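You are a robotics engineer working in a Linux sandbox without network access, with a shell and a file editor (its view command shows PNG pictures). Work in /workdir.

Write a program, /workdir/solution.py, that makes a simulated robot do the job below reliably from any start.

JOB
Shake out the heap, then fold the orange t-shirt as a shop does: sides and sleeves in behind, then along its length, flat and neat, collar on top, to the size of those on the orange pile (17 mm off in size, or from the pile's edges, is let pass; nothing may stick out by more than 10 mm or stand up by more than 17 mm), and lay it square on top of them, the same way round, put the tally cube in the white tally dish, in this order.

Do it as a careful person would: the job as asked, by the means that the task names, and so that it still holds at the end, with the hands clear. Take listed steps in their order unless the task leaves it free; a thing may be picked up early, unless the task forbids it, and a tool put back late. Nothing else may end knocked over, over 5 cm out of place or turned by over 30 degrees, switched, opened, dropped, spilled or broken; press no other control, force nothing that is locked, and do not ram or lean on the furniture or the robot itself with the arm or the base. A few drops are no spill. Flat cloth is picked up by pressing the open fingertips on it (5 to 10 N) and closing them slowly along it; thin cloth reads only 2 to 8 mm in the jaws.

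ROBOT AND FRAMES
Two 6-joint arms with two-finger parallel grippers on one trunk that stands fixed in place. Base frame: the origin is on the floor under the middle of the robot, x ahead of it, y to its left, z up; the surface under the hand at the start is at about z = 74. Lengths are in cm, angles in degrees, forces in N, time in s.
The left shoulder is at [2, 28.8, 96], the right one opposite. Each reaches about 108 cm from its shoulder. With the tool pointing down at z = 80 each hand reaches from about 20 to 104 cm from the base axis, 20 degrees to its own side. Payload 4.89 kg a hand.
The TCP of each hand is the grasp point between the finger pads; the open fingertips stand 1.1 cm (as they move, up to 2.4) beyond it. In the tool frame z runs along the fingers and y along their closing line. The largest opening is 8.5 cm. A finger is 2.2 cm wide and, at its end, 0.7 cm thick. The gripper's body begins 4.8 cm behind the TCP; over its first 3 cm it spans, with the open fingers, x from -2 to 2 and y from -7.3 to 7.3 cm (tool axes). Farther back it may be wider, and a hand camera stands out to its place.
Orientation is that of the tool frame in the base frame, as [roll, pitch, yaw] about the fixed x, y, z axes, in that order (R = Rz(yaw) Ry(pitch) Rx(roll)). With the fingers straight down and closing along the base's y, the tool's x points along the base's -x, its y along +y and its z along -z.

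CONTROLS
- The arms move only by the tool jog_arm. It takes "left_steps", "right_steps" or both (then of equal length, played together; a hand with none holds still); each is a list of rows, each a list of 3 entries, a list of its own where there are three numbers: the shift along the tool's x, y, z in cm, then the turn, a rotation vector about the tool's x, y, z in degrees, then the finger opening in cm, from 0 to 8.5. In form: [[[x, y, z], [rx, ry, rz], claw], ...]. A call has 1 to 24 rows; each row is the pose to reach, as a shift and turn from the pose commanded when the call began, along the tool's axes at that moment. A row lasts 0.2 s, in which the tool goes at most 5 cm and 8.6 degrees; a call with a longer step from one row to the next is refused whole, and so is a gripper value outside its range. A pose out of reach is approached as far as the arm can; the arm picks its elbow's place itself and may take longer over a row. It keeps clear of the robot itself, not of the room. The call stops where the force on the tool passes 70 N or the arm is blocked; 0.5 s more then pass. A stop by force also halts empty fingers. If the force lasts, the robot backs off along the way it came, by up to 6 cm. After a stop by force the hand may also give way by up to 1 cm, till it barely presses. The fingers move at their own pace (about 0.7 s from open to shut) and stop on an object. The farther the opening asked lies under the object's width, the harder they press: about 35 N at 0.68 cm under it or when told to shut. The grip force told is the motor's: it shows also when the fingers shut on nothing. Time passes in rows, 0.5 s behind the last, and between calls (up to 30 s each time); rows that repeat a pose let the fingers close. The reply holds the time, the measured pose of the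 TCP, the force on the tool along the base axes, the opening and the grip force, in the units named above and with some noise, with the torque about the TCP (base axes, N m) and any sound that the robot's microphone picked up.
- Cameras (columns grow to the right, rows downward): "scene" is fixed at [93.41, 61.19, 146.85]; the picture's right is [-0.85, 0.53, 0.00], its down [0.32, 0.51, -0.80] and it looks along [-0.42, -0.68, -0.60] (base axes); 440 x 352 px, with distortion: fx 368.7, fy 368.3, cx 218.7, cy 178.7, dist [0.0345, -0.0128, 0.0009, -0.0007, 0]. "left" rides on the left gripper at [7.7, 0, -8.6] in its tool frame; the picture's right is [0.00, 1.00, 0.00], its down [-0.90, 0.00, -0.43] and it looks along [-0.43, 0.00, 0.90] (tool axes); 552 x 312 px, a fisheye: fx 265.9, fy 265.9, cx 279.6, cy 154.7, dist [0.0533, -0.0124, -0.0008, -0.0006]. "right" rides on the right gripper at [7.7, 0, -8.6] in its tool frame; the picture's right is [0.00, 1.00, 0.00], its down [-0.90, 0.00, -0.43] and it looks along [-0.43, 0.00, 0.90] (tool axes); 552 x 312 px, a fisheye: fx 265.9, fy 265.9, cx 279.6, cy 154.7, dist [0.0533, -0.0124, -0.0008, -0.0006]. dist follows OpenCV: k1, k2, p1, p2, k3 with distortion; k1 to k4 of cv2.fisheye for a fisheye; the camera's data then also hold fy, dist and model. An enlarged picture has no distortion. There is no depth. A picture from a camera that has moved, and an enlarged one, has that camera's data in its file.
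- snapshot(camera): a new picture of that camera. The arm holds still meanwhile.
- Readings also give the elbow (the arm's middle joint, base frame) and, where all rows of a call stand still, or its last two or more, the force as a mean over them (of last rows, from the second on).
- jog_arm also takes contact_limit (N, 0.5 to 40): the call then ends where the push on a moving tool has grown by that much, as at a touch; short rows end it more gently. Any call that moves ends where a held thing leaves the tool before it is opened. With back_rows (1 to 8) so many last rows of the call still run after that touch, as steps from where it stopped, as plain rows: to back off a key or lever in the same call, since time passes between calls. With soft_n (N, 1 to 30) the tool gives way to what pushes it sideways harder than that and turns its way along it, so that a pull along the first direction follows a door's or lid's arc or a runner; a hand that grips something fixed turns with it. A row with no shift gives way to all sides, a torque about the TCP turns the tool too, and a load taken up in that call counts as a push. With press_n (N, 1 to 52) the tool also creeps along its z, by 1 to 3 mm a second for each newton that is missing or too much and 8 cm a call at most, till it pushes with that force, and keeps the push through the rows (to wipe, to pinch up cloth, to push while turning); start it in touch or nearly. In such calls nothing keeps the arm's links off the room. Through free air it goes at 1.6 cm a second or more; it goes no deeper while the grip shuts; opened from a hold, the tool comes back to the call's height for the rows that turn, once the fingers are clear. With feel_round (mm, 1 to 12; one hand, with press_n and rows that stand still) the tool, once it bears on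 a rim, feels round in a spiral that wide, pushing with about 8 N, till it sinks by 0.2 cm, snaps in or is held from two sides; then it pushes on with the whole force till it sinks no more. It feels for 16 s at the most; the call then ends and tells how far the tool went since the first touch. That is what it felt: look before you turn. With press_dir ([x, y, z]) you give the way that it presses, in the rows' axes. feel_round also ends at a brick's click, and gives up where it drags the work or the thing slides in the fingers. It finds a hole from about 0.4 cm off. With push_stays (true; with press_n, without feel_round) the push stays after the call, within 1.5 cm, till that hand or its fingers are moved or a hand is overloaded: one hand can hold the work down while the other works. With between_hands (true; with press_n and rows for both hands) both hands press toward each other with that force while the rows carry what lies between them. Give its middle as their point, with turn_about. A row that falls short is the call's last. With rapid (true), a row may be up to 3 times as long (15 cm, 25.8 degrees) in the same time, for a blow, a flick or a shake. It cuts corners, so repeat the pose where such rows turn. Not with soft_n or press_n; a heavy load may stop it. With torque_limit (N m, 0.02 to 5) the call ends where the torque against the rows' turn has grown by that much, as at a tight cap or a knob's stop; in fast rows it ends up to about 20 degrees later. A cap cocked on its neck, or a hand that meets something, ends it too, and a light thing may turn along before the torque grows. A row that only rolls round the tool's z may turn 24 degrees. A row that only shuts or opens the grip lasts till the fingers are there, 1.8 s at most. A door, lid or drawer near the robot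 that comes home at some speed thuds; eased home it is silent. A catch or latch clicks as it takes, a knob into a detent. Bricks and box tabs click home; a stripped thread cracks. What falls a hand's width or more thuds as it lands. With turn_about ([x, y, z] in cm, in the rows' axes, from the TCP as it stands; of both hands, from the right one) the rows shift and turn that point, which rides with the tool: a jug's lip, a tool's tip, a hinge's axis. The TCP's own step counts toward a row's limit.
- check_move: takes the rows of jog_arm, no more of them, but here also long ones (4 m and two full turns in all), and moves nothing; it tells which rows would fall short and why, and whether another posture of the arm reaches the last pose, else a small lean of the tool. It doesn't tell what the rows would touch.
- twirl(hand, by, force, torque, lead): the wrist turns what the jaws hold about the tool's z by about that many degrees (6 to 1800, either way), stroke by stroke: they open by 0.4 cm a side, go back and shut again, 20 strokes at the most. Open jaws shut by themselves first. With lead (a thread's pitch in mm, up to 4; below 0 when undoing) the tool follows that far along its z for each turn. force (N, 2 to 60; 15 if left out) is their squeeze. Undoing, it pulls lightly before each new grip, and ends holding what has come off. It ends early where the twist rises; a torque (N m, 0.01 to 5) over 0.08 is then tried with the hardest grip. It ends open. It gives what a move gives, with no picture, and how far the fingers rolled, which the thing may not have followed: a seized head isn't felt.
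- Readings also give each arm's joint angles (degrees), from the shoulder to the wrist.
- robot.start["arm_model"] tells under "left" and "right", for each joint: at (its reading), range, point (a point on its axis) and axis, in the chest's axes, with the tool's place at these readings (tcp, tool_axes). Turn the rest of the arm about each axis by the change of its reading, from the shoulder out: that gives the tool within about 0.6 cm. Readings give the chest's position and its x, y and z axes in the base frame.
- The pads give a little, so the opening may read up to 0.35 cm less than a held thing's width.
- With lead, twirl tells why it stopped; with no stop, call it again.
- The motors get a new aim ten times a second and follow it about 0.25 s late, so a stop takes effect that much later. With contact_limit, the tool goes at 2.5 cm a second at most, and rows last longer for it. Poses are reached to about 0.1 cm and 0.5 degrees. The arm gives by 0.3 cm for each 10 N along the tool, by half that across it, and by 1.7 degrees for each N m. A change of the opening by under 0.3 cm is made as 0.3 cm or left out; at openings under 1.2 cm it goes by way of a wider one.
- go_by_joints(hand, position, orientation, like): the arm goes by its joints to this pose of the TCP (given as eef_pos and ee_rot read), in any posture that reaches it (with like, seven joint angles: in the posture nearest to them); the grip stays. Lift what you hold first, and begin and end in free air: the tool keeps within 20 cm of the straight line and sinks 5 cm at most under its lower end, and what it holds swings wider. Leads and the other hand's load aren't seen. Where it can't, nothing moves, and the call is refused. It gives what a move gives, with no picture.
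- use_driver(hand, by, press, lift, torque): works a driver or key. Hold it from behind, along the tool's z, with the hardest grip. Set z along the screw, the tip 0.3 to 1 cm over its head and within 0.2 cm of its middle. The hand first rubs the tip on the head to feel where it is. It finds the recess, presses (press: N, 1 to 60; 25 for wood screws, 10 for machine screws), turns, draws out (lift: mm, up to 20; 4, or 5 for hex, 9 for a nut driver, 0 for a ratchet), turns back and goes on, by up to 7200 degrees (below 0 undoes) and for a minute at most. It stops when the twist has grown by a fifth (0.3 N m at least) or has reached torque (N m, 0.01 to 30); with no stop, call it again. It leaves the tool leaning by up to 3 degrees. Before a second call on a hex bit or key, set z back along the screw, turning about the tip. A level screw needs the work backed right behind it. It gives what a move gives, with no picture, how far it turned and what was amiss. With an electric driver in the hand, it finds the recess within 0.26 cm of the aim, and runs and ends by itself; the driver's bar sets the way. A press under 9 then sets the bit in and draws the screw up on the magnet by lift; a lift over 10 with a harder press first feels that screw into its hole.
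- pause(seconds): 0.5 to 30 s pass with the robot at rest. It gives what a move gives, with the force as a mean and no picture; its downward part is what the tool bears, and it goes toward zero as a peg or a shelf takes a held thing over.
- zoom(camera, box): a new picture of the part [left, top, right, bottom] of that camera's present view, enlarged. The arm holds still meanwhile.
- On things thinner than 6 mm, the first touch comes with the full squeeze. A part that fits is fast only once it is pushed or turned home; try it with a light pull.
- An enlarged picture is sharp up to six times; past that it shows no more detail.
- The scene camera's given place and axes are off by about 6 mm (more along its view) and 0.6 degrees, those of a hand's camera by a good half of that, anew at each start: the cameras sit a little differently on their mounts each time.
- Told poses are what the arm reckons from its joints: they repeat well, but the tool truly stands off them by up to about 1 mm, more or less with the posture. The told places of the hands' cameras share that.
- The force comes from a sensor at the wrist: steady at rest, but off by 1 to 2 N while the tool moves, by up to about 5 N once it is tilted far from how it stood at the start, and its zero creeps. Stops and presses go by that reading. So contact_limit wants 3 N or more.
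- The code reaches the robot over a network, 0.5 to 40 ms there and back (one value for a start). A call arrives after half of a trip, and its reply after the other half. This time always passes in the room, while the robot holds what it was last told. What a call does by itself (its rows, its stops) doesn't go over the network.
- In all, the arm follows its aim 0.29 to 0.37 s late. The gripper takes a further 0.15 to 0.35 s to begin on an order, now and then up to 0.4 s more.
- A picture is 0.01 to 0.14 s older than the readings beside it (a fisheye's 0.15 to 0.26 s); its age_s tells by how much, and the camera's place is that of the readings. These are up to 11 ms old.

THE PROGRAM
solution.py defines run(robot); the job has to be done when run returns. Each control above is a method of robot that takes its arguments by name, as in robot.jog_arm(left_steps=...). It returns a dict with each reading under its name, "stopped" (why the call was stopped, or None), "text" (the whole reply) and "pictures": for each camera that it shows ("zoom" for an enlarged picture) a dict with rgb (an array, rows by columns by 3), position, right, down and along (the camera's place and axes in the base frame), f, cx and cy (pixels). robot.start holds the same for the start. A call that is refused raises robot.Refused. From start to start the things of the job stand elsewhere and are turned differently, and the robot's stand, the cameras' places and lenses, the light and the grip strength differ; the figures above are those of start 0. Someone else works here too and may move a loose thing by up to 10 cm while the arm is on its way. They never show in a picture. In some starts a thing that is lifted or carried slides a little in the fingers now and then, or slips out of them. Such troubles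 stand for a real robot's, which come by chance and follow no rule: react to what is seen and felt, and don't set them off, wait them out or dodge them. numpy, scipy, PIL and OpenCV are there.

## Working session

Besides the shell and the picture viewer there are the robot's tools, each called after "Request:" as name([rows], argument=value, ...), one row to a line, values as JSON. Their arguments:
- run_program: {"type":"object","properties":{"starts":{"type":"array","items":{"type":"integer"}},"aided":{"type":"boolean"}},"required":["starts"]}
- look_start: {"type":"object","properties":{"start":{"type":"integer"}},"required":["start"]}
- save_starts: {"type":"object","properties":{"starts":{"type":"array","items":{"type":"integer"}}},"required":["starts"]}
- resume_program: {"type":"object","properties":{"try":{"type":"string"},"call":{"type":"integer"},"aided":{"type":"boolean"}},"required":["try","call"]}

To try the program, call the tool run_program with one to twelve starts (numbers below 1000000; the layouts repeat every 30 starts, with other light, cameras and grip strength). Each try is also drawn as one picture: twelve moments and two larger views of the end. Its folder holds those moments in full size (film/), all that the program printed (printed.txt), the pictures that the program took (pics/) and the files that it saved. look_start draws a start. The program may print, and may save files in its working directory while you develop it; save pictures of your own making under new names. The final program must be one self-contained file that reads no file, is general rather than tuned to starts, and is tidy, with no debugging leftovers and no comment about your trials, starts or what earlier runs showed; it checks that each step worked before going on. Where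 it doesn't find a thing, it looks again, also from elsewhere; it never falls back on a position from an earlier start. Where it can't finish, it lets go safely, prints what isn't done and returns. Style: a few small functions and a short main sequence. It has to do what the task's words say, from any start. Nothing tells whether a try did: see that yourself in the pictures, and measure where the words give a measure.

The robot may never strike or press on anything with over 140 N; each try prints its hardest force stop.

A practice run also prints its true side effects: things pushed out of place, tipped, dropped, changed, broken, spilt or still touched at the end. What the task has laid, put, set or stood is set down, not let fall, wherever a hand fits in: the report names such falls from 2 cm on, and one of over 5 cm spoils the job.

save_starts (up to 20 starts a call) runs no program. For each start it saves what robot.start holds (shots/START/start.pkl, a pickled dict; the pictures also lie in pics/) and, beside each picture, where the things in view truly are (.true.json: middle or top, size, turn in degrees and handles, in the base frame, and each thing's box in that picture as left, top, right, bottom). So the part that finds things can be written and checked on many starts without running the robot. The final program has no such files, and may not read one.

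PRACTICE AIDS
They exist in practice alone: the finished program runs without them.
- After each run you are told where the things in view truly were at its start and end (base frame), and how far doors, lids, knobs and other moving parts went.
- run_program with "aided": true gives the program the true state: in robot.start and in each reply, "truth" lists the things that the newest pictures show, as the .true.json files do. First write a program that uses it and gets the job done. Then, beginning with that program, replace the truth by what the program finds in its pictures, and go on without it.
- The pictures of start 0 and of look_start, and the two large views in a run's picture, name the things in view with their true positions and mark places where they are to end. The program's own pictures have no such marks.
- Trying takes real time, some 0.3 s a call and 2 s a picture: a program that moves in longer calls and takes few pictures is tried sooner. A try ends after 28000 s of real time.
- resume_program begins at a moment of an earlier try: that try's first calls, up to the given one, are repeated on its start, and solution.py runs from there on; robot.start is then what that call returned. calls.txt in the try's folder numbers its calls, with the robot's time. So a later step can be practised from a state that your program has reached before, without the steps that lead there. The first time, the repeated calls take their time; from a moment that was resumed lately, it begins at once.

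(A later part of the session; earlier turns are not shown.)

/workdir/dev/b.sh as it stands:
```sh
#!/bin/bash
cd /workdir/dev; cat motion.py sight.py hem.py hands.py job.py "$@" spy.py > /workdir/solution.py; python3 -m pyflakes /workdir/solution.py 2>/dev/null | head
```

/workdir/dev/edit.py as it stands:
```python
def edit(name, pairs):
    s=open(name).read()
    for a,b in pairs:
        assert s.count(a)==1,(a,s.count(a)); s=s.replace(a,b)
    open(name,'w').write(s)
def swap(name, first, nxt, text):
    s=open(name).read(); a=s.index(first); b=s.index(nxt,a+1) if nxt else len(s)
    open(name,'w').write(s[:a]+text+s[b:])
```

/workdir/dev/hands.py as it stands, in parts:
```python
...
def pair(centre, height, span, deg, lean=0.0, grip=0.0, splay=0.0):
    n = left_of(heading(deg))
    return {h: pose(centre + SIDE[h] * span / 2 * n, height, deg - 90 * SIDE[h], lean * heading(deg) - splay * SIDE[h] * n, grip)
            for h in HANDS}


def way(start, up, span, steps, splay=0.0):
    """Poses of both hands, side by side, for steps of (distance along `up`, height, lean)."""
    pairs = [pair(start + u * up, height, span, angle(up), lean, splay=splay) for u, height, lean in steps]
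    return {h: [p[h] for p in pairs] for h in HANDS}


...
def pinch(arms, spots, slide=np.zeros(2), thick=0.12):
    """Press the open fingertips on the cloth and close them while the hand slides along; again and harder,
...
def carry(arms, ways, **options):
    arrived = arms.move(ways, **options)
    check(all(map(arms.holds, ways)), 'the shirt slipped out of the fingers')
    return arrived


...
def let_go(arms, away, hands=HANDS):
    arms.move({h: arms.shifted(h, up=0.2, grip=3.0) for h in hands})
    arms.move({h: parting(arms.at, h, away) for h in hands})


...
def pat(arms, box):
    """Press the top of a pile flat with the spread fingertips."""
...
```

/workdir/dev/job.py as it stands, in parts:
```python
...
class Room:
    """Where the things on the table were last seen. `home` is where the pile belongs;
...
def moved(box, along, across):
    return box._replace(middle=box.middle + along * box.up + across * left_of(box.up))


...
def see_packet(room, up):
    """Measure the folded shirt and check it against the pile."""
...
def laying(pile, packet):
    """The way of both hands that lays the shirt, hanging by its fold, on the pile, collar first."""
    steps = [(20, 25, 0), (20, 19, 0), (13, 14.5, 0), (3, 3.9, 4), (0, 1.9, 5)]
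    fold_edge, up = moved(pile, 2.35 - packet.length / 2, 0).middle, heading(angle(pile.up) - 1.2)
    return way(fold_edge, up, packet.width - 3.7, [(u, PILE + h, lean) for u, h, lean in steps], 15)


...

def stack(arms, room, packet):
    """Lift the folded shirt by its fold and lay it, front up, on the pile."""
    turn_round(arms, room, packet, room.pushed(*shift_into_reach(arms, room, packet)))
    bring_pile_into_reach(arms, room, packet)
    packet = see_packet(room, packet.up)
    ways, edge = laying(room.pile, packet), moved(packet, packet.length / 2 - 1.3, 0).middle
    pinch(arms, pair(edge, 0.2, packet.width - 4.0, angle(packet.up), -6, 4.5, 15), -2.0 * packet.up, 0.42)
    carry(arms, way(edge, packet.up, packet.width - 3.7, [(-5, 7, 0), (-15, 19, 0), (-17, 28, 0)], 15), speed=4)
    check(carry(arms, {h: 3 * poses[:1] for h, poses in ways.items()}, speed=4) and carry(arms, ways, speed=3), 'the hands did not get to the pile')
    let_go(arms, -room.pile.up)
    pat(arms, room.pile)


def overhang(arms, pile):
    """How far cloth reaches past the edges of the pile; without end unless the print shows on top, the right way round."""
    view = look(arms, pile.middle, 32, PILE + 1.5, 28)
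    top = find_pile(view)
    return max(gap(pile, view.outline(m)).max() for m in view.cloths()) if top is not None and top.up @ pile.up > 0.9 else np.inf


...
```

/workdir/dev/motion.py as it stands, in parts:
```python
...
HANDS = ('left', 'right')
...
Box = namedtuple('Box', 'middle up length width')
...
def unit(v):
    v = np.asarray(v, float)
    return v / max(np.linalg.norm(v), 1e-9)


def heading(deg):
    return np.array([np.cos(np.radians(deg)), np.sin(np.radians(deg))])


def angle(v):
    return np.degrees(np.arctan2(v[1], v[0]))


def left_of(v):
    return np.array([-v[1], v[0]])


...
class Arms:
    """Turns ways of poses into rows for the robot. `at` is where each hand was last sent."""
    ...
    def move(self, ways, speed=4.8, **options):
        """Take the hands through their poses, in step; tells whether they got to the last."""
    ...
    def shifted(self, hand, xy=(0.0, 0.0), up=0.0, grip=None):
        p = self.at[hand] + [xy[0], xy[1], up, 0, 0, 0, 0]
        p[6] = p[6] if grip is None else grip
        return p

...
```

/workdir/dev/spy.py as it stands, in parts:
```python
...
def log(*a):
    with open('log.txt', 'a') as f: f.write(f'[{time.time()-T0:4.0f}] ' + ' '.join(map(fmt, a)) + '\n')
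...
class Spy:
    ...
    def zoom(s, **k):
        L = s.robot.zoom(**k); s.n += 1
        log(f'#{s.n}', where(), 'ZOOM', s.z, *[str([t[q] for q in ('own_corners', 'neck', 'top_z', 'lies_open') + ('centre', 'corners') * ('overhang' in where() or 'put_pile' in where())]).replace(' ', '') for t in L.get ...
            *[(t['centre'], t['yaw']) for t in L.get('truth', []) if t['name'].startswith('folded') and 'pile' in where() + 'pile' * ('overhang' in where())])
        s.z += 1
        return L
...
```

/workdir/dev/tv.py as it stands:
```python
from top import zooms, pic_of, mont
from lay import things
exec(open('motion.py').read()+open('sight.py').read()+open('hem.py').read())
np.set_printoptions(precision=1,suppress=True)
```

```bash
cd /workdir/runs; cat 043_start2011/log.txt | tail -40; echo; cat 044_start2011/log.txt | tail -40; ls 044_start2011 044_start2011/pics
```

```text
right_gripper_force: 22.9
right_joint angles: [12.8, 62.1, 0.0, 50.7, 110.4, 74.2, -78.1]
right_elbow: [42.51, -33.01, 115.92]
left joints allow a turn about the tool's z of: [90.0, -250.0]
right joints allow a turn about the tool's z of: [250.0, -90.0]
chest position: [-0.04, 0.01, 95.99]
chest axes: [[1.0, 0.0, 0.0004], [0.0, 1.0, 0.0], [-0.0004, 0.0, 1.0]]
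[ 896] {'name': 'folded orange t-shirt', 'centre': [73.6, -24.7, 77.1], 'size': [18.9, 22.9, 2.1], 'yaw': -103.0, 'tilt': 0, 'foot_top_z': [76.1, 78.2]}
[ 898] #1 shots ZOOM 0 [[[65.3,6.6,74.7],[66.8,-0.4,75.6],[73.4,-3.6,75.3],[73.1,-0.5,75.4]],[63.6,3.0,74.2],77.6,0.25]
[ 898] [([[65.3, 6.6, 74.7], [66.8, -0.4, 75.6], [73.4, -3.6, 75.3], [73.1, -0.5, 75.4]], [63.6, 3.0, 74.2])]
[ 930] #2 carry t 236.8 l [66.8, 10.8, 27.6, -90.0, -0.1, -14.6] F[0.1, 0.1, -0.6] w0.32 r [67.0, -3.7, 27.6, 90.2, -0.5, 14.9] F[-0.3, 0.8, -1.6] w0.68 
[ 931] #3 shots ZOOM 1 [[[65.4,12.2,83.4],[64.7,-0.9,85.2],[66.1,-3.5,89.9],[67.1,1.5,86.7]],[69.3,2.0,80.3],104.4,0.09]
[ 931] [([[65.4, 12.2, 83.4], [64.7, -0.9, 85.2], [66.1, -3.5, 89.9], [67.1, 1.5, 86.7]], [69.3, 2.0, 80.3])]
[ 968] #4 carry t 239.7 l [85.9, -20.7, 28.6, -104.1, 21.1, -33.9] F[-0.3, -0.3, -0.6] w0.32 r [82.7, -34.7, 28.7, 75.7, 3.4, 14.3] F[-0.7, 0.7, -1.3] w0.68 
[ 970] #5 shots ZOOM 2 [[[85.7,-18.4,84.4],[80.8,-31.5,86.3],[81.7,-34.1,90.7],[84.2,-28.9,87.0]],[86.1,-29.2,81.4],105.4,0.1]
[ 970] [([[85.7, -18.4, 84.4], [80.8, -31.5, 86.3], [81.7, -34.1, 90.7], [84.2, -28.9, 87.0]], [86.1, -29.2, 81.4])]
[1006] #6 carry t 243.1 l [67.1, -15.6, 6.1, -104.6, 1.4, -15.7] F[1.3, 0.0, 1.1] w0.32 r [63.1, -29.7, 6.2, 75.8, 8.3, 13.6] F[0.0, -0.1, -1.0] w0.68 
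[1008] #7 shots ZOOM 3 [[[82.7,-15.0,76.7],[75.5,-30.4,78.8],[75.4,-31.8,79.0],[80.1,-27.6,78.8]],[84.6,-30.0,77.8],82.9,0.3]
[1008] [([[82.7, -15.0, 76.7], [75.5, -30.4, 78.8], [75.4, -31.8, 79.0], [80.1, -27.6, 78.8]], [84.6, -30.0, 77.8])]
[1019] #8 let_go t 244.6 l [67.0, -15.6, 6.3, -104.6, 1.4, -15.7] F[0.3, 0.6, -0.2] w3.0 r [63.1, -29.7, 6.4, 75.8, 8.3, 13.6] F[-0.9, 0.3, -1.5] w3.0 
[1028] #9 let_go t 245.8 l [64.0, -11.2, 13.2, -104.6, 1.3, -15.8] F[0.3, 0.1, 0.0] w3.04 r [58.4, -32.2, 13.3, 75.7, 8.4, 13.7] F[-0.9, 0.2, -1.7] w3.0 
[1030] #10 shots ZOOM 4 [[[82.7,-15.0,76.6],[75.6,-30.4,78.8],[75.5,-31.8,79.0],[80.2,-27.6,78.7]],[84.6,-30.0,77.7],82.1,0.32]
[1030] [([[82.7, -15.0, 76.6], [75.6, -30.4, 78.8], [75.5, -31.8, 79.0], [80.2, -27.6, 78.7]], [84.6, -30.0, 77.7])]
[1035] #11  t 250.8 l [55.3, 13.4, 24.9, -45.2, 0.1, -0.0] F[0.3, 0.0, 0.0] w4.04 r [81.3, -24.7, 32.0, -0.2, -0.1, 0.3] F[-0.4, -0.2, -0.3] w8.53 
[1037] #12  ZOOM 5 [[[82.7,-15.0,76.6],[75.6,-30.4,78.8],[75.5,-31.8,79.0],[80.2,-27.6,78.7]],[84.6,-30.0,77.7],82.1,0.32]
[1040] #13 pat t 253.2 l [55.0, 13.3, 25.0, -45.2, 0.1, -0.0] F[0.2, -0.1, 0.6] w4.04 r [75.0, -27.4, 8.2, -12.5, -0.1, -0.3] F[-0.3, -0.5, 0.5] w8.53 
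[1047] #14 pat t 255.0 r [75.0, -27.4, 8.2, -12.5, -0.1, -0.3] F[-0.2, 0.0, -0.3] w8.53 
[1056] #15 pat t 257.3 r [76.1, -23.0, 8.2, -12.5, 0.0, -0.3] F[0.0, 0.2, -0.5] w8.53 
[1065] #16 pat t 259.7 r [71.1, -26.6, 8.2, -12.5, 0.0, -0.3] F[-0.6, -0.2, -0.4] w8.53 
[1073] #17 pat t 262.0 r [72.2, -22.1, 8.2, -12.5, 0.0, -0.3] F[-0.5, -0.1, -0.5] w8.53 
[1082] #18 pat t 264.4 r [67.2, -25.7, 8.2, -12.5, -0.1, -0.3] F[0.0, -0.3, -0.3] w8.53 
[1090] #19 pat t 266.7 r [68.2, -21.2, 8.2, -12.5, 0.0, -0.3] F[-0.3, -0.3, -0.3] w8.53 
[1098] #20 pat t 268.9 r [64.0, -24.9, 8.2, -12.5, 0.0, -0.3] F[-0.3, -0.1, -0.4] w8.53 
[1108] #21 pat t 271.2 r [65.0, -20.5, 8.2, -12.5, -0.1, 0.0] F[-0.1, -0.4, 0.1] w8.53 
[1109] #22 pat t 272.3 r [65.0, -20.4, 16.2, -12.6, -0.1, 0.0] F[-0.3, 0.1, -0.5] w8.53 
[1113] #23 overhang t 275.1 l [45.0, 17.6, 25.0, -44.8, -0.2, -0.1] F[0.3, -0.1, 0.1] w4.04 r [81.3, -24.7, 32.0, 0.2, -0.0, 0.1] F[-0.2, -0.1, -0.4] w8.53 
[1114] #24 overhang ZOOM 6 [[[82.6,-15.0,76.5],[75.7,-30.5,78.8],[75.6,-31.9,79.0],[80.2,-27.6,78.7]],[84.6,-30.0,77.6],81.6,0.33,[72.7,-24.7,79.3],[[59.8,-30.0,79.7],[81.7,-37.4,77.7],[86.7,-18.2,78.5],[65.5,-14.9,79.0]]] ([73.6, -24.7, 77.1] -103.0) ([74.5, -25.1, 75.0] -105.0)
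[1115]   = fit_box [73.19, -24.93] [0.97, -0.23] 24.84 20.28
[1115]   = overhang 2.1
[1115] 2.1

[  45] #1  t 235.1 l [81.8, 10.8, 1.0, -89.3, -5.9, -14.9] F[1.4, 0.9, 3.4] w0.76 r [81.9, -3.5, 0.9, 90.6, -5.9, 14.9] F[1.3, 1.1, 2.5] w0.72 
[  48] #2 shots ZOOM 0 [[[65.3,6.6,74.7],[66.8,-0.4,75.6],[73.3,-3.6,75.3],[73.1,-0.5,75.4]],[63.6,3.0,74.2],77.8,0.25]
[  77] #3 carry t 237.6 l [66.8, 10.8, 27.5, -90.0, -0.1, -14.8] F[0.0, 0.1, -0.9] w0.32 r [67.0, -3.7, 27.5, 90.2, -0.6, 14.9] F[-0.5, 0.9, -2.0] w0.68 
[  78] #4 shots ZOOM 1 [[[64.4,13.1,83.5],[63.8,-1.0,85.4],[65.4,-3.4,89.6],[65.8,1.0,87.2]],[67.7,2.1,80.1],104.3,0.09]
[ 104] #5 carry t 240.6 l [86.0, -20.7, 28.7, -104.7, 21.1, -34.1] F[-0.8, -0.4, -0.9] w0.32 r [82.7, -34.7, 28.6, 75.9, 3.2, 14.3] F[-0.8, 0.5, -1.3] w0.68 
[ 135] #6 carry t 243.9 l [66.8, -15.7, 6.2, -103.8, 1.2, -16.0] F[1.0, 0.0, 0.7] w0.32 r [63.2, -29.7, 6.2, 75.6, 8.7, 13.5] F[0.1, 0.2, -1.2] w0.68 
[ 150] #7 let_go t 245.3 l [66.8, -15.7, 6.3, -103.8, 1.2, -16.0] F[0.7, 0.1, 0.1] w3.0 r [63.2, -29.6, 6.4, 75.6, 8.7, 13.5] F[-0.8, -0.1, -1.4] w3.0 
[ 159] #8 let_go t 246.6 l [63.7, -11.4, 13.3, -103.8, 1.3, -16.0] F[0.6, 0.4, -0.1] w3.04 r [58.5, -32.2, 13.3, 75.6, 8.9, 13.5] F[-0.9, 0.2, -1.6] w3.0 
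[ 165] #9 pat t 251.7 l [54.9, 10.5, 25.1, -44.7, -0.1, -0.1] F[0.3, 0.1, -0.1] w4.04 r [75.1, -27.3, 8.2, -13.1, 0.0, 0.0] F[-0.2, -0.5, 0.1] w8.53 
[ 174] #10 pat t 253.6 r [75.1, -27.3, 8.2, -13.1, 0.1, 0.1] F[0.4, 0.1, -0.7] w8.53 
[ 185] #11 pat t 255.8 r [76.2, -22.8, 8.2, -13.1, 0.1, 0.1] F[-0.2, -0.2, -0.4] w8.53 
[ 200] #12 pat t 258.2 r [71.2, -26.3, 8.2, -13.1, 0.1, 0.1] F[-0.4, -0.1, -0.6] w8.53 
[ 218] #13 pat t 260.5 r [72.3, -21.9, 8.2, -13.1, 0.1, 0.1] F[-0.3, -0.1, -0.4] w8.53 
[ 229] #14 pat t 263.0 r [67.3, -25.5, 8.3, -13.1, 0.1, 0.1] F[-0.2, -0.3, -0.7] w8.53 
[ 240] #15 pat t 265.2 r [68.3, -21.0, 8.2, -13.1, 0.1, 0.1] F[-0.4, 0.1, -0.6] w8.53 
[ 250] #16 pat t 267.5 r [64.1, -24.7, 8.2, -13.1, 0.1, 0.1] F[-0.4, -0.1, -0.6] w8.53 
[ 260] #17 pat t 269.7 r [65.1, -20.2, 8.3, -13.1, 0.1, 0.1] F[-0.3, -0.3, -0.3] w8.53 
[ 261] #18 pat t 270.8 r [65.1, -20.3, 16.2, -13.1, 0.1, 0.1] F[-0.3, -0.2, -0.6] w8.53 
[ 264] #19 overhang t 273.6 l [45.1, 17.6, 25.0, -45.3, 0.3, 0.1] F[0.5, 0.0, 0.1] w4.04 r [81.3, -24.7, 32.1, -0.2, 0.2, 0.1] F[-0.4, -0.2, -0.5] w8.53 
[ 266] #20 overhang ZOOM 2 [[[82.8,-15.3,77.0],[75.7,-30.5,78.6],[75.2,-31.9,79.2],[79.8,-27.0,78.6]],[84.6,-29.4,77.9],81.8,0.32,[72.7,-24.6,79.4],[[60.1,-29.7,79.7],[82.0,-36.9,78.0],[85.6,-16.5,77.9],[66.3,-14.5,79.2]]] ([73.6, -24.7, 77.1] -103.0) ([74.5, -25.1, 75.0] -105.0)
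[ 266]   = fit_box [73.43, -24.9] [0.98, -0.19] 24.63 20.14
[ 266]   = overhang 1.85
[ 266] 1.85
044_start2011:
calls.txt
film
film.png
log.txt
pics
printed.txt
solution.py

044_start2011/pics:
138_zoom.json
138_zoom.png
140_zoom.json
140_zoom.png
159_zoom.json
159_zoom.png
```

```bash
cd /workdir/runs; ls 042_start2011; sed -n 100,116p 042_start2011/calls.txt | cut -c1-400; head -45 043_start2011/log.txt | cut -c1-250; cat ../dev/st.py ../dev/un.py
```

```text
calls.txt
film
film.png
pics
printed.txt
solution.py
100 214.2 s jog_arm
101 218.2 s jog_arm
102 218.2 s zoom
103 222.0 s jog_arm
104 222.0 s check_move
105 226.9 s jog_arm
106 226.9 s zoom
107 230.5 s jog_arm
108 231.5 s jog_arm
109 234.0 s jog_arm
110 236.5 s jog_arm
111 239.5 s jog_arm
112 242.8 s jog_arm
113 244.3 s jog_arm
114 245.5 s jog_arm
115 250.6 s jog_arm
116 252.4 s jog_arm
[ 894] t: 234.0
left_eef_pos: [82.11, 11.42, 77.06]
left_ee_rot: [-173.9, 14.9, 91.5]
left_contact_force: [1.5, 1.1, 8.6]
left_mean force: [1.6, 0.9, 8.09]
left_torque: [-0.02, 0.08, 0.0]
left_width: 0.84
left_gripper_force: 6.1
left_joint angles: [7.8, 58.1, 0.0, 58.4, 112.8, 74.4, -82.0]
left_elbow: [41.69, 36.37, 118.41]
right_eef_pos: [82.16, -4.17, 77.04]
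right_ee_rot: [174.2, 14.9, -90.2]
right_contact_force: [1.3, 0.4, 7.8]
right_mean force: [1.12, 0.19, 7.99]
right_torque: [-0.05, 0.06, 0.01]
right_width: 0.72
right_gripper_force: 22.9
right_joint angles: [12.8, 62.1, 0.0, 50.7, 110.4, 74.2, -78.1]
right_elbow: [42.51, -33.01, 115.92]
left joints allow a turn about the tool's z of: [90.0, -250.0]
right joints allow a turn about the tool's z of: [250.0, -90.0]
chest position: [-0.04, 0.01, 95.99]
chest axes: [[1.0, 0.0, 0.0004], [0.0, 1.0, 0.0], [-0.0004, 0.0, 1.0]]
[ 896] {'name': 'folded orange t-shirt', 'centre': [73.6, -24.7, 77.1], 'size': [18.9, 22.9, 2.1], 'yaw': -103.0, 'tilt': 0, 'foot_top_z': [76.1, 78.2]}
[ 898] #1 shots ZOOM 0 [[[65.3,6.6,74.7],[66.8,-0.4,75.6],[73.4,-3.6,75.3],[73.1,-0.5,75.4]],[63.6,3.0,74.2],77.6,0.25]
[ 898] [([[65.3, 6.6, 74.7], [66.8, -0.4, 75.6], [73.4, -3.6, 75.3], [73.1, -0.5, 75.4]], [63.6, 3.0, 74.2])]
[ 930] #2 carry t 236.8 l [66.8, 10.8, 27.6, -90.0, -0.1, -14.6] F[0.1, 0.1, -0.6] w0.32 r [67.0, -3.7, 27.6, 90.2, -0.5, 14.9] F[-0.3, 0.8, -1.6] w0.68 
[ 931] #3 shots ZOOM 1 [[[65.4,12.2,83.4],[64.7,-0.9,85.2],[66.1,-3.5,89.9],[67.1,1.5,86.7]],[69.3,2.0,80.3],104.4,0.09]
[ 931] [([[65.4, 12.2, 83.4], [64.7, -0.9, 85.2], [66.1, -3.5, 89.9], [67.1, 1.5, 86.7]], [69.3, 2.0, 80.3])]
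[ 968] #4 carry t 239.7 l [85.9, -20.7, 28.6, -104.1, 21.1, -33.9] F[-0.3, -0.3, -0.6] w0.32 r [82.7, -34.7, 28.7, 75.7, 3.4, 14.3] F[-0.7, 0.7, -1.3] w0.68 
[ 970] #5 shots ZOOM 2 [[[85.7,-18.4,84.4],[80.8,-31.5,86.3],[81.7,-34.1,90.7],[84.2,-28.9,87.0]],[86.1,-29.2,81.4],105.4,0.1]
[ 970] [([[85.7, -18.4, 84.4], [80.8, -31.5, 86.3], [81.7, -34.1, 90.7], [84.2, -28.9, 87.0]], [86.1, -29.2, 81.4])]
[1006] #6 carry t 243.1 l [67.1, -15.6, 6.1, -104.6, 1.4, -15.7] F[1.3, 0.0, 1.1] w0.32 r [63.1, -29.7, 6.2, 75.8, 8.3, 13.6] F[0.0, -0.1, -1.0] w0.68 
[1008] #7 shots ZOOM 3 [[[82.7,-15.0,76.7],[75.5,-30.4,78.8],[75.4,-31.8,79.0],[80.1,-27.6,78.8]],[84.6,-30.0,77.8],82.9,0.3]
[1008] [([[82.7, -15.0, 76.7], [75.5, -30.4, 78.8], [75.4, -31.8, 79.0], [80.1, -27.6, 78.8]], [84.6, -30.0, 77.8])]
[1019] #8 let_go t 244.6 l [67.0, -15.6, 6.3, -104.6, 1.4, -15.7] F[0.3, 0.6, -0.2] w3.0 r [63.1, -29.7, 6.4, 75.8, 8.3, 13.6] F[-0.9, 0.3, -1.5] w3.0 
[1028] #9 let_go t 245.8 l [64.0, -11.2, 13.2, -104.6, 1.3, -15.8] F[0.3, 0.1, 0.0] w3.04 r [58.4, -32.2, 13.3, 75.7, 8.4, 13.7] F[-0.9, 0.2, -1.7] w3.0 
[1030] #10 shots ZOOM 4 [[[82.7,-15.0,76.6],[75.6,-30.4,78.8],[75.5,-31.8,79.0],[80.2,-27.6,78.7]],[84.6,-30.0,77.7],82.1,0.32]
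[1030] [([[82.7, -15.0, 76.6], [75.6, -30.4, 78.8], [75.5, -31.8, 79.0], [80.2, -27.6, 78.7]], [84.6, -30.0, 77.7])]
[1035] #11  t 250.8 l [55.3, 13.4, 24.9, -45.2, 0.1, -0.0] F[0.3, 0.0, 0.0] w4.04 r [81.3, -24.7, 32.0, -0.2, -0.1, 0.3] F[-0.4, -0.2, -0.3] w8.53 
[1037] #12  ZOOM 5 [[[82.7,-15.0,76.6],[75.6,-30.4,78.8],[75.5,-31.8,79.0],[80.2,-27.6,78.7]],[84.6,-30.0,77.7],82.1,0.32]
[1040] #13 pat t 253.2 l [55.0, 13.3, 25.0, -45.2, 0.1, -0.0] F[0.2, -0.1, 0.6] w4.04 r [75.0, -27.4, 8.2, -12.5, -0.1, -0.3] F[-0.3, -0.5, 0.5] w8.53 
[1047] #14 pat t 255.0 r [75.0, -27.4, 8.2, -12.5, -0.1, -0.3] F[-0.2, 0.0, -0.3] w8.53 
[1056] #15 pat t 257.3 r [76.1, -23.0, 8.2, -12.5, 0.0, -0.3] F[0.0, 0.2, -0.5] w8.53 
[1065] #16 pat t 259.7 r [71.1, -26.6, 8.2, -12.5, 0.0, -0.3] F[-0.6, -0.2, -0.4] w8.53 
# sizes through the stages, from the pictures
exec(open('tv.py').read())
import glob,sys,re,os,pickle
from multiprocessing import Pool
def ortho2(p,c,up,z,half=15,res=0.11):
    g=np.arange(-half,half,res); U,N=np.meshgrid(-g,-g,indexing='ij'); xy=c+U[...,None]*up+N[...,None]*left_of(up)
    ray=np.dstack([xy,np.full(U.shape,74+z)])-p['position']; s=p['f']/(ray@p['along'])
    im=cv2.remap(p['rgb'],np.float32(ray@p['right']*s+p['cx']),np.float32(ray@p['down']*s+p['cy']),cv2.INTER_LINEAR)[:,:,::-1]
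    return np.clip(im*(170/np.median(im[...,2].clip(1))),0,255).astype(np.uint8).copy()
def one(d):
    zs=sorted(glob.glob(d+'/pics/*zoom.png')); P=[pic_of(z) for z in zs]; R={}; piles=[]
    pile0=find_pile(TopView([P[8]],P[8]['position'][:2],28,4.2))
    if pile0 is None: return d,None
    k=pile0.length/21.35  # camera height error of the right hand
    R['pile']=(pile0.length,pile0.width)
    for p in P[9:]:
        c=np.array(p['position'][:2]); h=p['position'][2]-74
        if 45<h<49:
            v=TopView([p],c,32,0.4); m=[x for x in v.cloths() if v.area(x&v.print)<30 and np.linalg.norm(v.middle(x)-c)<22]
            if not m: continue
            m=max(m,key=np.sum); a=v.area(m)
            if 680<a<900 and 'packet' not in R:
                ol=v.outline(m); w,V=np.linalg.eigh(np.cov(v.xy[m].T)); up=V[:,1]*np.sign(V[0,1]); u=(ol-v.middle(m))@up
                b=fit_body(v,m,v.middle(m)+u.min()*up,up,35)
                if b.width<21: R['strip']=b; R['strip_im']=ortho2(p,b.middle+8*b.up,b.up,0.4)
            elif 300<a<480 and 'strip' in R:
                v=TopView([p],c,32,1.5); m=max([x for x in v.cloths() if v.area(x&v.print)<30 and np.linalg.norm(v.middle(x)-c)<22],key=np.sum)
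                first='packet' not in R
                b=fit_box(v.outline(m),R['strip'].up); ol=v.outline(m)-b.middle; n=ol@left_of(b.up)
                key='packet' if first else 'turned'
                R[key]=b; R[key+'_out']=abs(n).max()-b.width/2; R[key+'_im']=ortho2(p,b.middle,b.up*(1 if first else -1),1.5)
        elif 39<h<44.5 and 'packet' in R:
            if 'turned' not in R:
                continue
            if 'top' in R: continue
            v=TopView([p],c,28,5.5); b=find_pile(v)
            if b is not None:
                m=max(v.cloths(),key=lambda m:v.area(m&v.print)); n=(v.outline(m)-b.middle)@left_of(b.up)
                R['top']=b; R['top_out']=abs(n).max()-b.width/2; R['top_im']=ortho2(p,b.middle,b.up,5.5)
    if os.path.exists(d+'/log.txt'):
        L=[l for l in open(d+'/log.txt') if 'fold_length/pinch' in l]
        if L: R['w']=[float(x) for x in re.findall(r' w([\d.]+)',L[-1])]; R['n']=len(L)
    return d,R
if __name__=='__main__':
    ds=sorted(sum([glob.glob(f'/workdir/runs/{r}_start*') for r in sys.argv[1:]],[]))
    with Pool(2) as Pl: out=Pl.map(one,ds)
    pickle.dump([(d,{k:(tuple(v) if isinstance(v,tuple) else v) for k,v in R.items()}) for d,R in out if R],open('st.pkl','wb'))
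    for d,R in out:
        if not R or 'top' not in R: print(d,'-'); continue
        f=lambda k:f"{R[k].length:.1f}x{R[k].width:.1f}"
        print(d[-13:],f"pile {R['pile'][0]:.1f}x{R['pile'][1]:.1f} strip {f('strip')} packet {f('packet')} out {R['packet_out']:.1f} turned {f('turned')} out {R['turned_out']:.1f} top {f('top')} out {R['top_out']:.1f}",R.get('w',''),R.get('n',''))
# look at the results of tries without the spy: last view straight down on the pile, with the outline of the pile as it was seen before stacking
exec(open('tv.py').read())
import glob,sys
ims=[]
for d in sorted(glob.glob(f'/workdir/runs/{sys.argv[1]}_start*')):
    if len(sys.argv)>2 and d.split('start')[1] not in sys.argv[2:]: continue
    zs=sorted(glob.glob(d+'/pics/*zoom.png')); seen=[]
    for z in zs[8:]:
        p=pic_of(z); c=np.array(p['position'][:2])
        if not 74+39<p['position'][2]<74+44.5: continue
        b=find_pile(TopView([p],c,28,4.2))
        if b is not None and np.linalg.norm(b.middle-c)<9: seen.append((z,p,b))
    # the first view in which the top has grown is the one after stacking
    k=next((i for i in range(1,len(seen)) if seen[i][2].width>seen[0][2].width+0.7),None)
    if k is None: print(d,'no stack seen'); continue
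    pile=seen[k-1][2]; p=seen[k][1]
    res=0.08; g=np.arange(-16,16,res); U,N=np.meshgrid(-g,-g,indexing='ij')
    xy=pile.middle+U[...,None]*pile.up+N[...,None]*left_of(pile.up)
    ray=np.dstack([xy,np.full(U.shape,74+5.5)])-p['position']; s=p['f']/(ray@p['along'])
    im=cv2.remap(p['rgb'],np.float32(ray@p['right']*s+p['cx']),np.float32(ray@p['down']*s+p['cy']),cv2.INTER_LINEAR)[:,:,::-1].copy()
    px=lambda u,n:(int((16-n)/res),int((16-u)/res))
    cv2.rectangle(im,px(11.45,9.45),px(-11.45,-9.45),(255,255,255),1)
    v=TopView([p],pile.middle,28,5.5); t=find_pile(v); o=t.middle-pile.middle
    m=max(v.cloths(),key=lambda m:v.sample(m.astype(float),pile.middle[None])[0]); ol=v.outline(m)-pile.middle
    u,n=ol@pile.up,ol@left_of(pile.up)
    print(d[-14:],f'size {t.length:.1f} x {t.width:.1f}  off {o@pile.up:.1f} {o@left_of(pile.up):.1f}  turn {wrap(angle(t.up)-angle(pile.up)):.1f}  u {u.min():.1f}..{u.max():.1f} n {n.min():.1f}..{n.max():.1f}')
    cv2.putText(im,d.split('start')[1],(5,18),0,0.6,(255,255,255),2); ims.append(im)
while len(ims)%4: ims.append(ims[0]*0)
cv2.imwrite('/workdir/m.png',np.vstack([np.hstack(ims[i:i+4]) for i in range(0,len(ims),4)]))
```

```bash
cd /workdir/runs; for f in */log.txt; do grep -A1 -E "stack/pinch" $f | grep -B1 "stack/carry" | grep -oE "w[0-9.]+" | tr '\n' ' ' | sed "s|^|$(dirname $f) |"; echo; done | grep w | tail -130
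```

```text
013_start4 w0.74 w0.74 w0.74 w0.7 
014_start0 w0.78 w0.59 w0.7 w0.55 
014_start12 w0.48 w0.7 w0.45 w0.7 
014_start17 w0.68 w0.65 w0.68 w0.61 
014_start19 w0.64 w0.53 w0.59 w0.53 
014_start25 w0.36 w0.79 w0.36 w0.72 
014_start29 w0.87 w0.81 w0.76 w0.76 
014_start5 w0.64 w0.67 w0.53 w0.64 
017_start0 w0.63 w0.63 w0.59 w0.63 
017_start1 w0.6 w0.68 w0.6 w0.68 
017_start18 w0.7 w0.7 w0.67 w0.67 
017_start20 w0.6 w0.76 w0.6 w0.76 
017_start24 w0.76 w0.8 w0.72 w0.76 
017_start26 w0.64 w0.56 w0.64 w0.56 
017_start4 w0.9 w0.62 w0.82 w0.62 
017_start5 w0.76 w0.76 w0.76 w0.73 
017_start6 w0.71 w0.71 w0.71 w0.67 
017_start8 w0.24 w0.68 w0.2 w0.68 
019_start12 w0.61 w0.61 w0.61 w0.61 
019_start132 w0.59 w0.81 w0.59 w0.7 
019_start162 w0.44 w0.6 w0.39 w0.6 
019_start192 w0.64 w0.48 w0.59 w0.48 
019_start282 w0.18 w0.55 w0.18 w0.55 
019_start312 w0.65 w0.53 w0.65 w0.53 
019_start42 w0.36 w0.52 w0.36 w0.52 
020_start13 w0.77 w0.44 w0.71 w0.44 
020_start18 w0.64 w0.7 w0.64 w0.64 
020_start19 w0.59 w0.59 w0.59 w0.59 
020_start2 w0.9 w0.66 w0.82 w0.62 
020_start22 w0.56 w0.48 w0.52 w0.48 
020_start26 w0.64 w0.67 w0.61 w0.64 
020_start27 w0.45 w0.35 w0.67 
020_start5 w0.45 w0.67 w0.45 w0.67 
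020_start6 w0.71 w0.8 w0.71 w0.71 
020_start8 w0.59 w0.71 w0.56 w0.68 
021_start10 w0.77 w0.83 w0.7 w0.7 
021_start13 w0.68 w0.68 w0.68 w0.68 
021_start15 w0.53 w0.56 w0.47 w0.53 
021_start16 w0.81 w0.64 w0.72 w0.61 
021_start17 w0.65 w0.72 w0.61 w0.72 
021_start21 w0.59 w0.67 w0.56 w0.64 
021_start23 w0.81 w0.72 w0.75 w0.72 
021_start24 w0.8 w0.72 w0.76 w0.68 
021_start26 w0.72 w0.61 w0.72 w0.56 
021_start28 w0.64 w0.7 w0.61 w0.67 
021_start3 w0.6 w0.55 w0.55 w0.55 
021_start9 w0.84 w0.63 w0.84 w0.6 
031_start1200 w0.68 w0.68 w0.68 w0.65 
031_start1205 w0.83 w0.61 w0.79 w0.61 
031_start1206 w0.79 w0.6 w0.76 w0.6 
031_start1207 w0.77 w0.68 w0.73 w0.59 
031_start1208 w0.68 w0.65 w0.68 w0.59 
031_start1213 w0.83 w0.77 w0.8 w0.71 
031_start1217 w0.72 w0.56 w0.67 w0.51 
031_start1218 w0.75 w0.67 w0.72 w0.64 
031_start1220 w0.67 w0.77 w0.67 w0.7 
031_start1226 w0.67 w0.75 w0.67 w0.72 
031_start1228 w0.68 w0.71 w0.65 w0.68 
031_start1229 w0.56 w0.71 w0.52 w0.64 
032_start1230 w0.88 w0.73 w0.84 w0.66 
032_start1235 w0.76 w0.6 w0.72 w0.55 
032_start1236 w0.84 w0.59 w0.81 w0.56 
032_start1237 w0.76 w0.65 w0.68 w0.65 
032_start1238 w0.67 w0.67 w0.67 w0.64 
032_start1243 w0.74 w0.66 w0.7 w0.62 
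032_start1247 w0.79 w0.79 w0.76 w0.72 
032_start1250 w0.71 w0.76 w0.69 w0.71 
032_start1256 w0.6 w0.81 w0.56 w0.75 
032_start1258 w0.81 w0.59 w0.78 w0.59 
032_start1259 w0.76 w0.8 w0.72 w0.76 
032_start1273 w0.79 w0.77 w0.72 w0.72 
033_start1260 w0.68 w0.6 w0.68 w0.6 
033_start1261 w0.84 w0.68 w0.8 w0.6 
033_start1262 w0.89 w0.78 w0.7 w0.67 
033_start1264 w0.77 w0.77 w0.72 w0.67 
033_start1266 w0.81 w0.6 w0.75 w0.57 
033_start1268 w0.76 w0.85 w0.68 w0.68 
033_start1273 w0.77 w0.67 w0.77 w0.65 
033_start1278 w0.8 w0.68 w0.77 w0.65 
033_start1280 w0.76 w0.61 w0.72 w0.61 
033_start1282 w0.84 w0.67 w0.71 w0.63 
033_start1286 w0.57 w0.8 w0.53 w0.65 
033_start1287 w0.77 w0.77 w0.73 w0.73 
035_start1291 w0.68 w0.6 w0.6 w0.56 
035_start1293 w0.67 w0.55 w0.67 w0.55 
035_start1294 w0.5 w0.72 w0.5 w0.68 
035_start1295 w0.85 w0.89 w0.78 w0.85 
035_start1299 w0.72 w0.67 w0.67 w0.64 
035_start1303 w0.69 w0.55 w0.69 w0.55 
035_start1305 w0.72 w0.64 w0.67 w0.61 
035_start1310 w0.64 w0.64 w0.64 w0.64 
035_start1313 w0.67 w0.78 w0.59 w0.67 
035_start1317 w0.68 w0.68 w0.68 w0.64 
035_start1319 w0.64 w0.56 w0.6 w0.52 
038_start1298 w0.81 w0.65 w0.76 w0.59 
038_start1327 w0.84 w0.8 w0.8 w0.68 
038_start1328 w0.66 w0.66 w0.66 w0.62 
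038_start1331 w0.67 w0.76 w0.63 w0.67 
038_start1332 w0.77 w0.73 w0.77 w0.73 
038_start1333 w0.59 w0.64 w0.55 w0.59 
038_start1334 w0.71 w0.64 w0.69 w0.6 
038_start1336 w0.8 w0.68 w0.76 w0.64 
038_start1341 w0.88 w0.76 w0.84 w0.72 
038_start1358 w0.88 w0.72 w0.85 w0.68 
038_start1388 w0.85 w0.82 w0.82 w0.71 
```

```bash
cd /workdir/dev; diff hands.py hands_v6.py; diff job.py job_v6.py; time python3 st.py 039 042; nproc
```

```text
104,105c104
<     """Press the open fingertips on the cloth and close them while the hand slides along; again and harder,
<     if they hold less than `thick` once they are lifted."""
---
>     """Press the open fingertips on the cloth and close them while the hand slides along; again and harder, if they catch less than `thick`."""
115d113
<         arms.move({h: 2 * [arms.shifted(h, up=0.5)] for h in low})
119c117
<         arms.move({h: arms.shifted(h, -slide / 2, grip=p[6]) for h, p in low.items()})
---
>         arms.move({h: arms.shifted(h, -slide / 2, 0.5, p[6]) for h, p in low.items()})
189c187
<     pushed = arms.move({hand: poses[2:-2]}, speed=2)
---
>     pushed = arms.move({hand: poses[2:-2]})
298c298
<     for _ in range(6):
---
>     for _ in range(3):
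039_start1337 pile 21.5x17.3 strip 44.3x18.0 packet 22.4x17.7 out 0.2 turned 22.1x17.6 out 0.2 top 23.9x18.4 out 1.0  
039_start2000 pile 21.3x17.4 strip 43.9x18.5 packet 21.2x18.3 out 0.4 turned 21.5x18.4 out 0.2 top 23.0x18.1 out 0.4  
039_start2001 pile 21.3x17.4 strip 44.2x18.6 packet 21.8x18.9 out 1.5 turned 22.0x18.6 out 1.6 top 23.4x19.2 out 0.3  
/workdir/runs/039_start2002 -
039_start2003 pile 21.4x17.4 strip 44.2x17.7 packet 22.0x18.5 out 0.5 turned 21.6x18.2 out 0.3 top 23.4x18.3 out 0.5  
039_start2004 pile 21.0x17.0 strip 43.4x17.8 packet 22.1x17.7 out 0.2 turned 22.1x17.7 out 0.2 top 23.0x17.6 out 0.3  
039_start2005 pile 21.0x17.0 strip 44.1x18.0 packet 21.9x17.8 out 0.3 turned 21.6x17.7 out 0.3 top 23.0x17.8 out 0.4  
039_start2006 pile 21.6x17.6 strip 44.6x18.8 packet 22.4x18.8 out 0.2 turned 22.0x18.3 out 0.4 top 24.1x18.7 out 0.4  
039_start2007 pile 21.3x17.4 strip 44.0x17.7 packet 21.7x18.0 out 0.3 turned 21.3x17.7 out 0.3 top 23.4x18.1 out 0.7  
039_start2008 pile 21.6x17.5 strip 44.1x18.6 packet 22.5x18.7 out 0.2 turned 22.2x18.1 out 0.4 top 24.1x18.8 out 0.5  
039_start2009 pile 21.3x17.3 strip 44.3x18.2 packet 22.4x18.4 out 0.5 turned 22.1x18.1 out 0.4 top 23.4x18.5 out 0.6  
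039_start2010 pile 21.3x17.3 strip 44.3x18.0 packet 21.9x17.9 out 0.3 turned 22.4x18.0 out 0.2 top 23.2x18.0 out 0.3  
042_start2002 pile 21.4x17.4 strip 44.3x18.0 packet 22.2x18.0 out 0.4 turned 21.8x17.7 out 0.3 top 23.5x18.6 out 0.4  
042_start2011 pile 21.6x17.6 strip 44.4x18.5 packet 22.3x18.5 out 0.2 turned 22.3x18.3 out 0.2 top 24.6x20.1 out 0.8  
042_start2012 pile 21.4x17.4 strip 44.0x18.5 packet 20.7x18.1 out 0.4 turned 21.2x18.2 out 0.3 top 23.3x18.8 out 0.6  
042_start2013 pile 21.7x17.7 strip 45.1x18.8 packet 21.6x18.3 out 0.3 turned 21.3x17.8 out 0.5 top 23.8x18.8 out 0.3  
042_start2014 pile 21.2x17.3 strip 44.1x18.3 packet 21.8x18.3 out 0.3 turned 21.5x18.0 out 0.6 top 23.1x17.8 out 0.6  
042_start2015 pile 21.6x17.6 strip 44.7x18.0 packet 22.7x17.9 out 0.5 turned 22.5x17.7 out 0.4 top 24.4x18.3 out 0.4  
042_start2016 pile 21.4x17.5 strip 44.0x17.9 packet 21.9x18.2 out 0.2 turned 21.5x17.8 out 0.3 top 23.3x18.7 out 0.5  
042_start2017 pile 21.2x17.3 strip 44.7x17.9 packet 22.2x18.1 out 0.2 turned 21.8x17.7 out 0.3 top 22.8x18.1 out 0.4  
042_start2018 pile 21.4x17.4 strip 44.3x18.3 packet 21.8x18.0 out 0.3 turned 21.5x17.9 out 0.3 top 22.6x18.1 out 0.6  
042_start2019 pile 21.4x17.5 strip 43.3x17.6 packet 22.4x18.1 out 0.5 turned 21.7x17.5 out 0.3 top 24.4x18.2 out 0.7  
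042_start2020 pile 21.1x17.2 strip 43.8x17.6 packet 21.5x18.3 out 0.2 turned 21.2x17.7 out 0.3 top 23.1x18.1 out 0.3  
042_start2021 pile 21.5x17.5 strip 44.4x18.2 packet 22.1x18.8 out 0.5 turned 22.2x18.2 out 0.5 top 23.8x19.3 out 1.2  
2
real	0m16.912s
user	0m29.069s
sys	0m2.525s
```

```bash
cd /workdir/dev; cat > /tmp/e.py <<'EOF'
from edit import *
edit('hands.py', [
('''    """Press the open fingertips on the cloth and close them while the hand slides along; again and harder,
    if they hold less than `thick` once they are lifted."""
''','''    """Press the open fingertips on the cloth and close them while the hand slides along; again and harder, if they catch less than `thick`."""
'''),
('''        arms.move({h: 2 * [arms.shifted(h, up=0.5)] for h in low})
''',''),
('arms.shifted(h, -slide / 2, grip=p[6])','arms.shifted(h, -slide / 2, 0.5, p[6])')])
edit('job.py', [
('''def stack(arms, room, packet):
    """Lift the folded shirt by its fold and lay it, front up, on the pile."""
''','''def lift_by_fold(arms, room, packet):
    """Take the folded shirt up by its fold; it is put down and taken anew if some of its layers slip out of the fingers."""
    for attempts_left in (2, 1, 0):
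        packet = see_packet(room, packet.up)
        edge = moved(packet, packet.length / 2 - 1.3, 0).middle
        hang = lambda *steps: way(edge, packet.up, packet.width - 3.7, steps, 15)
        pinch(arms, pair(edge, 0.2, packet.width - 4.0, angle(packet.up), -6, 4.5, 15), -2.0 * packet.up, 0.42)
        arms.move(hang((-5, 7, 0)), speed=4)
        if min(map(arms.width, HANDS)) > 0.38 or not attempts_left:
            carry(arms, hang((-15, 19, 0), (-17, 28, 0)), speed=4)
            return packet
        arms.move(hang((-1.5, 1.0, -6)), speed=3)
        let_go(arms, packet.up)


def stack(arms, room, packet):
    """Lay the folded shirt, front up, on the pile."""
'''),
('''    packet = see_packet(room, packet.up)
    ways, edge = laying(room.pile, packet), moved(packet, packet.length / 2 - 1.3, 0).middle
    pinch(arms, pair(edge, 0.2, packet.width - 4.0, angle(packet.up), -6, 4.5, 15), -2.0 * packet.up, 0.42)
    carry(arms, way(edge, packet.up, packet.width - 3.7, [(-5, 7, 0), (-15, 19, 0), (-17, 28, 0)], 15), speed=4)
''','''    ways = laying(room.pile, lift_by_fold(arms, room, packet))
''')])
EOF
PYTHONPATH=. python3 /tmp/e.py
cat > e11.py <<'EOF'

def shots(arms):
    r = arms.robot.zoom(camera='scene', box=[100, 40, 300, 200])
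def run(robot):
    arms = Arms(robot); room = Room(arms)
    for h in HANDS: arms.at[h][6] = 0
    pile = room.pile = Box(np.array([73.6, -24.7]), heading(-13), 21.6, 17.6)
    up = -left_of(unit(arms.at['left'][:2] - arms.at['right'][:2]))
    edge = (arms.at['left'][:2] + arms.at['right'][:2]) / 2 + 2 * up
    packet = Box(edge - 10 * up, up, 22.3, 18.3)
    room.places['shirt'] = packet.middle
    hang = lambda *steps: way(edge, packet.up, packet.width - 3.7, steps, 15)
    arms.move(hang((-5, 7, 0)), speed=4)
    log(arms.reading['left_gripper_force'], arms.reading['right_gripper_force'])
    shots(arms)
    arms.move(hang((-1.5, 1.0, -6)), speed=3)
    let_go(arms, packet.up)
    ways = laying(pile, lift_by_fold(arms, room, packet))
    carry(arms, {h: 3 * poses[:1] for h, poses in ways.items()}, speed=4)
    carry(arms, ways, speed=3)
    let_go(arms, -pile.up)
    pat(arms, pile)
    log(overhang(arms, pile))
EOF
./b.sh e11.py
```

```text
(no output)
```

Request:
resume_program(try="042_start2011", call=109, aided=true)

```text
start 2011: the program ran to its end; ended at 293 s after 29 calls; force stops 0; side effects: child tee pile was pushed out of place; picture: runs/045_start2011/film.png
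truly, at the start (base frame, cm): orange t-shirt middle [85.4, 5.0, 77.2], its own corners (two of the hem, then the upper outer ends) [[93.1, 3.0, 74.1], [86.0, 4.5, 74.1], [83.8, 16.0, 74.1], [88.3, -4.0, 74.1]], the middle of its top edge [78.2, 9.7, 74.5], 21% lying open; tally cube middle [70.9, 38.3, 75.2], turned 91.0 degrees; white tally dish top [96.4, -49.2, 74.3], turned 29.0 degrees; folded orange t-shirt middle [71.3, -33.9, 77.1], turned -107.0 degrees; folded orange t-shirt middle [72.3, -33.7, 75.0], turned -109.0 degrees; white tally dish middle [96.4, -49.2, 75.7], turned 29.0 degrees
truly, at the end (base frame, cm): orange t-shirt middle [72.2, -23.3, 79.3], its own corners (two of the hem, then the upper outer ends) [[78.8, -15.2, 74.2], [75.3, -29.9, 78.6], [75.1, -30.6, 79.1], [79.3, -25.6, 78.9]], the middle of its top edge [84.7, -27.4, 78.3], 32% lying open; tally cube middle [70.9, 38.3, 75.2], turned 91.0 degrees; white tally dish top [96.4, -49.2, 74.3], turned 29.0 degrees; folded orange t-shirt middle [73.6, -24.7, 77.1], turned -103.0 degrees; folded orange t-shirt middle [74.5, -25.1, 75.0], turned -105.0 degrees; white tally dish middle [96.4, -49.2, 75.7], turned 29.0 degrees
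```

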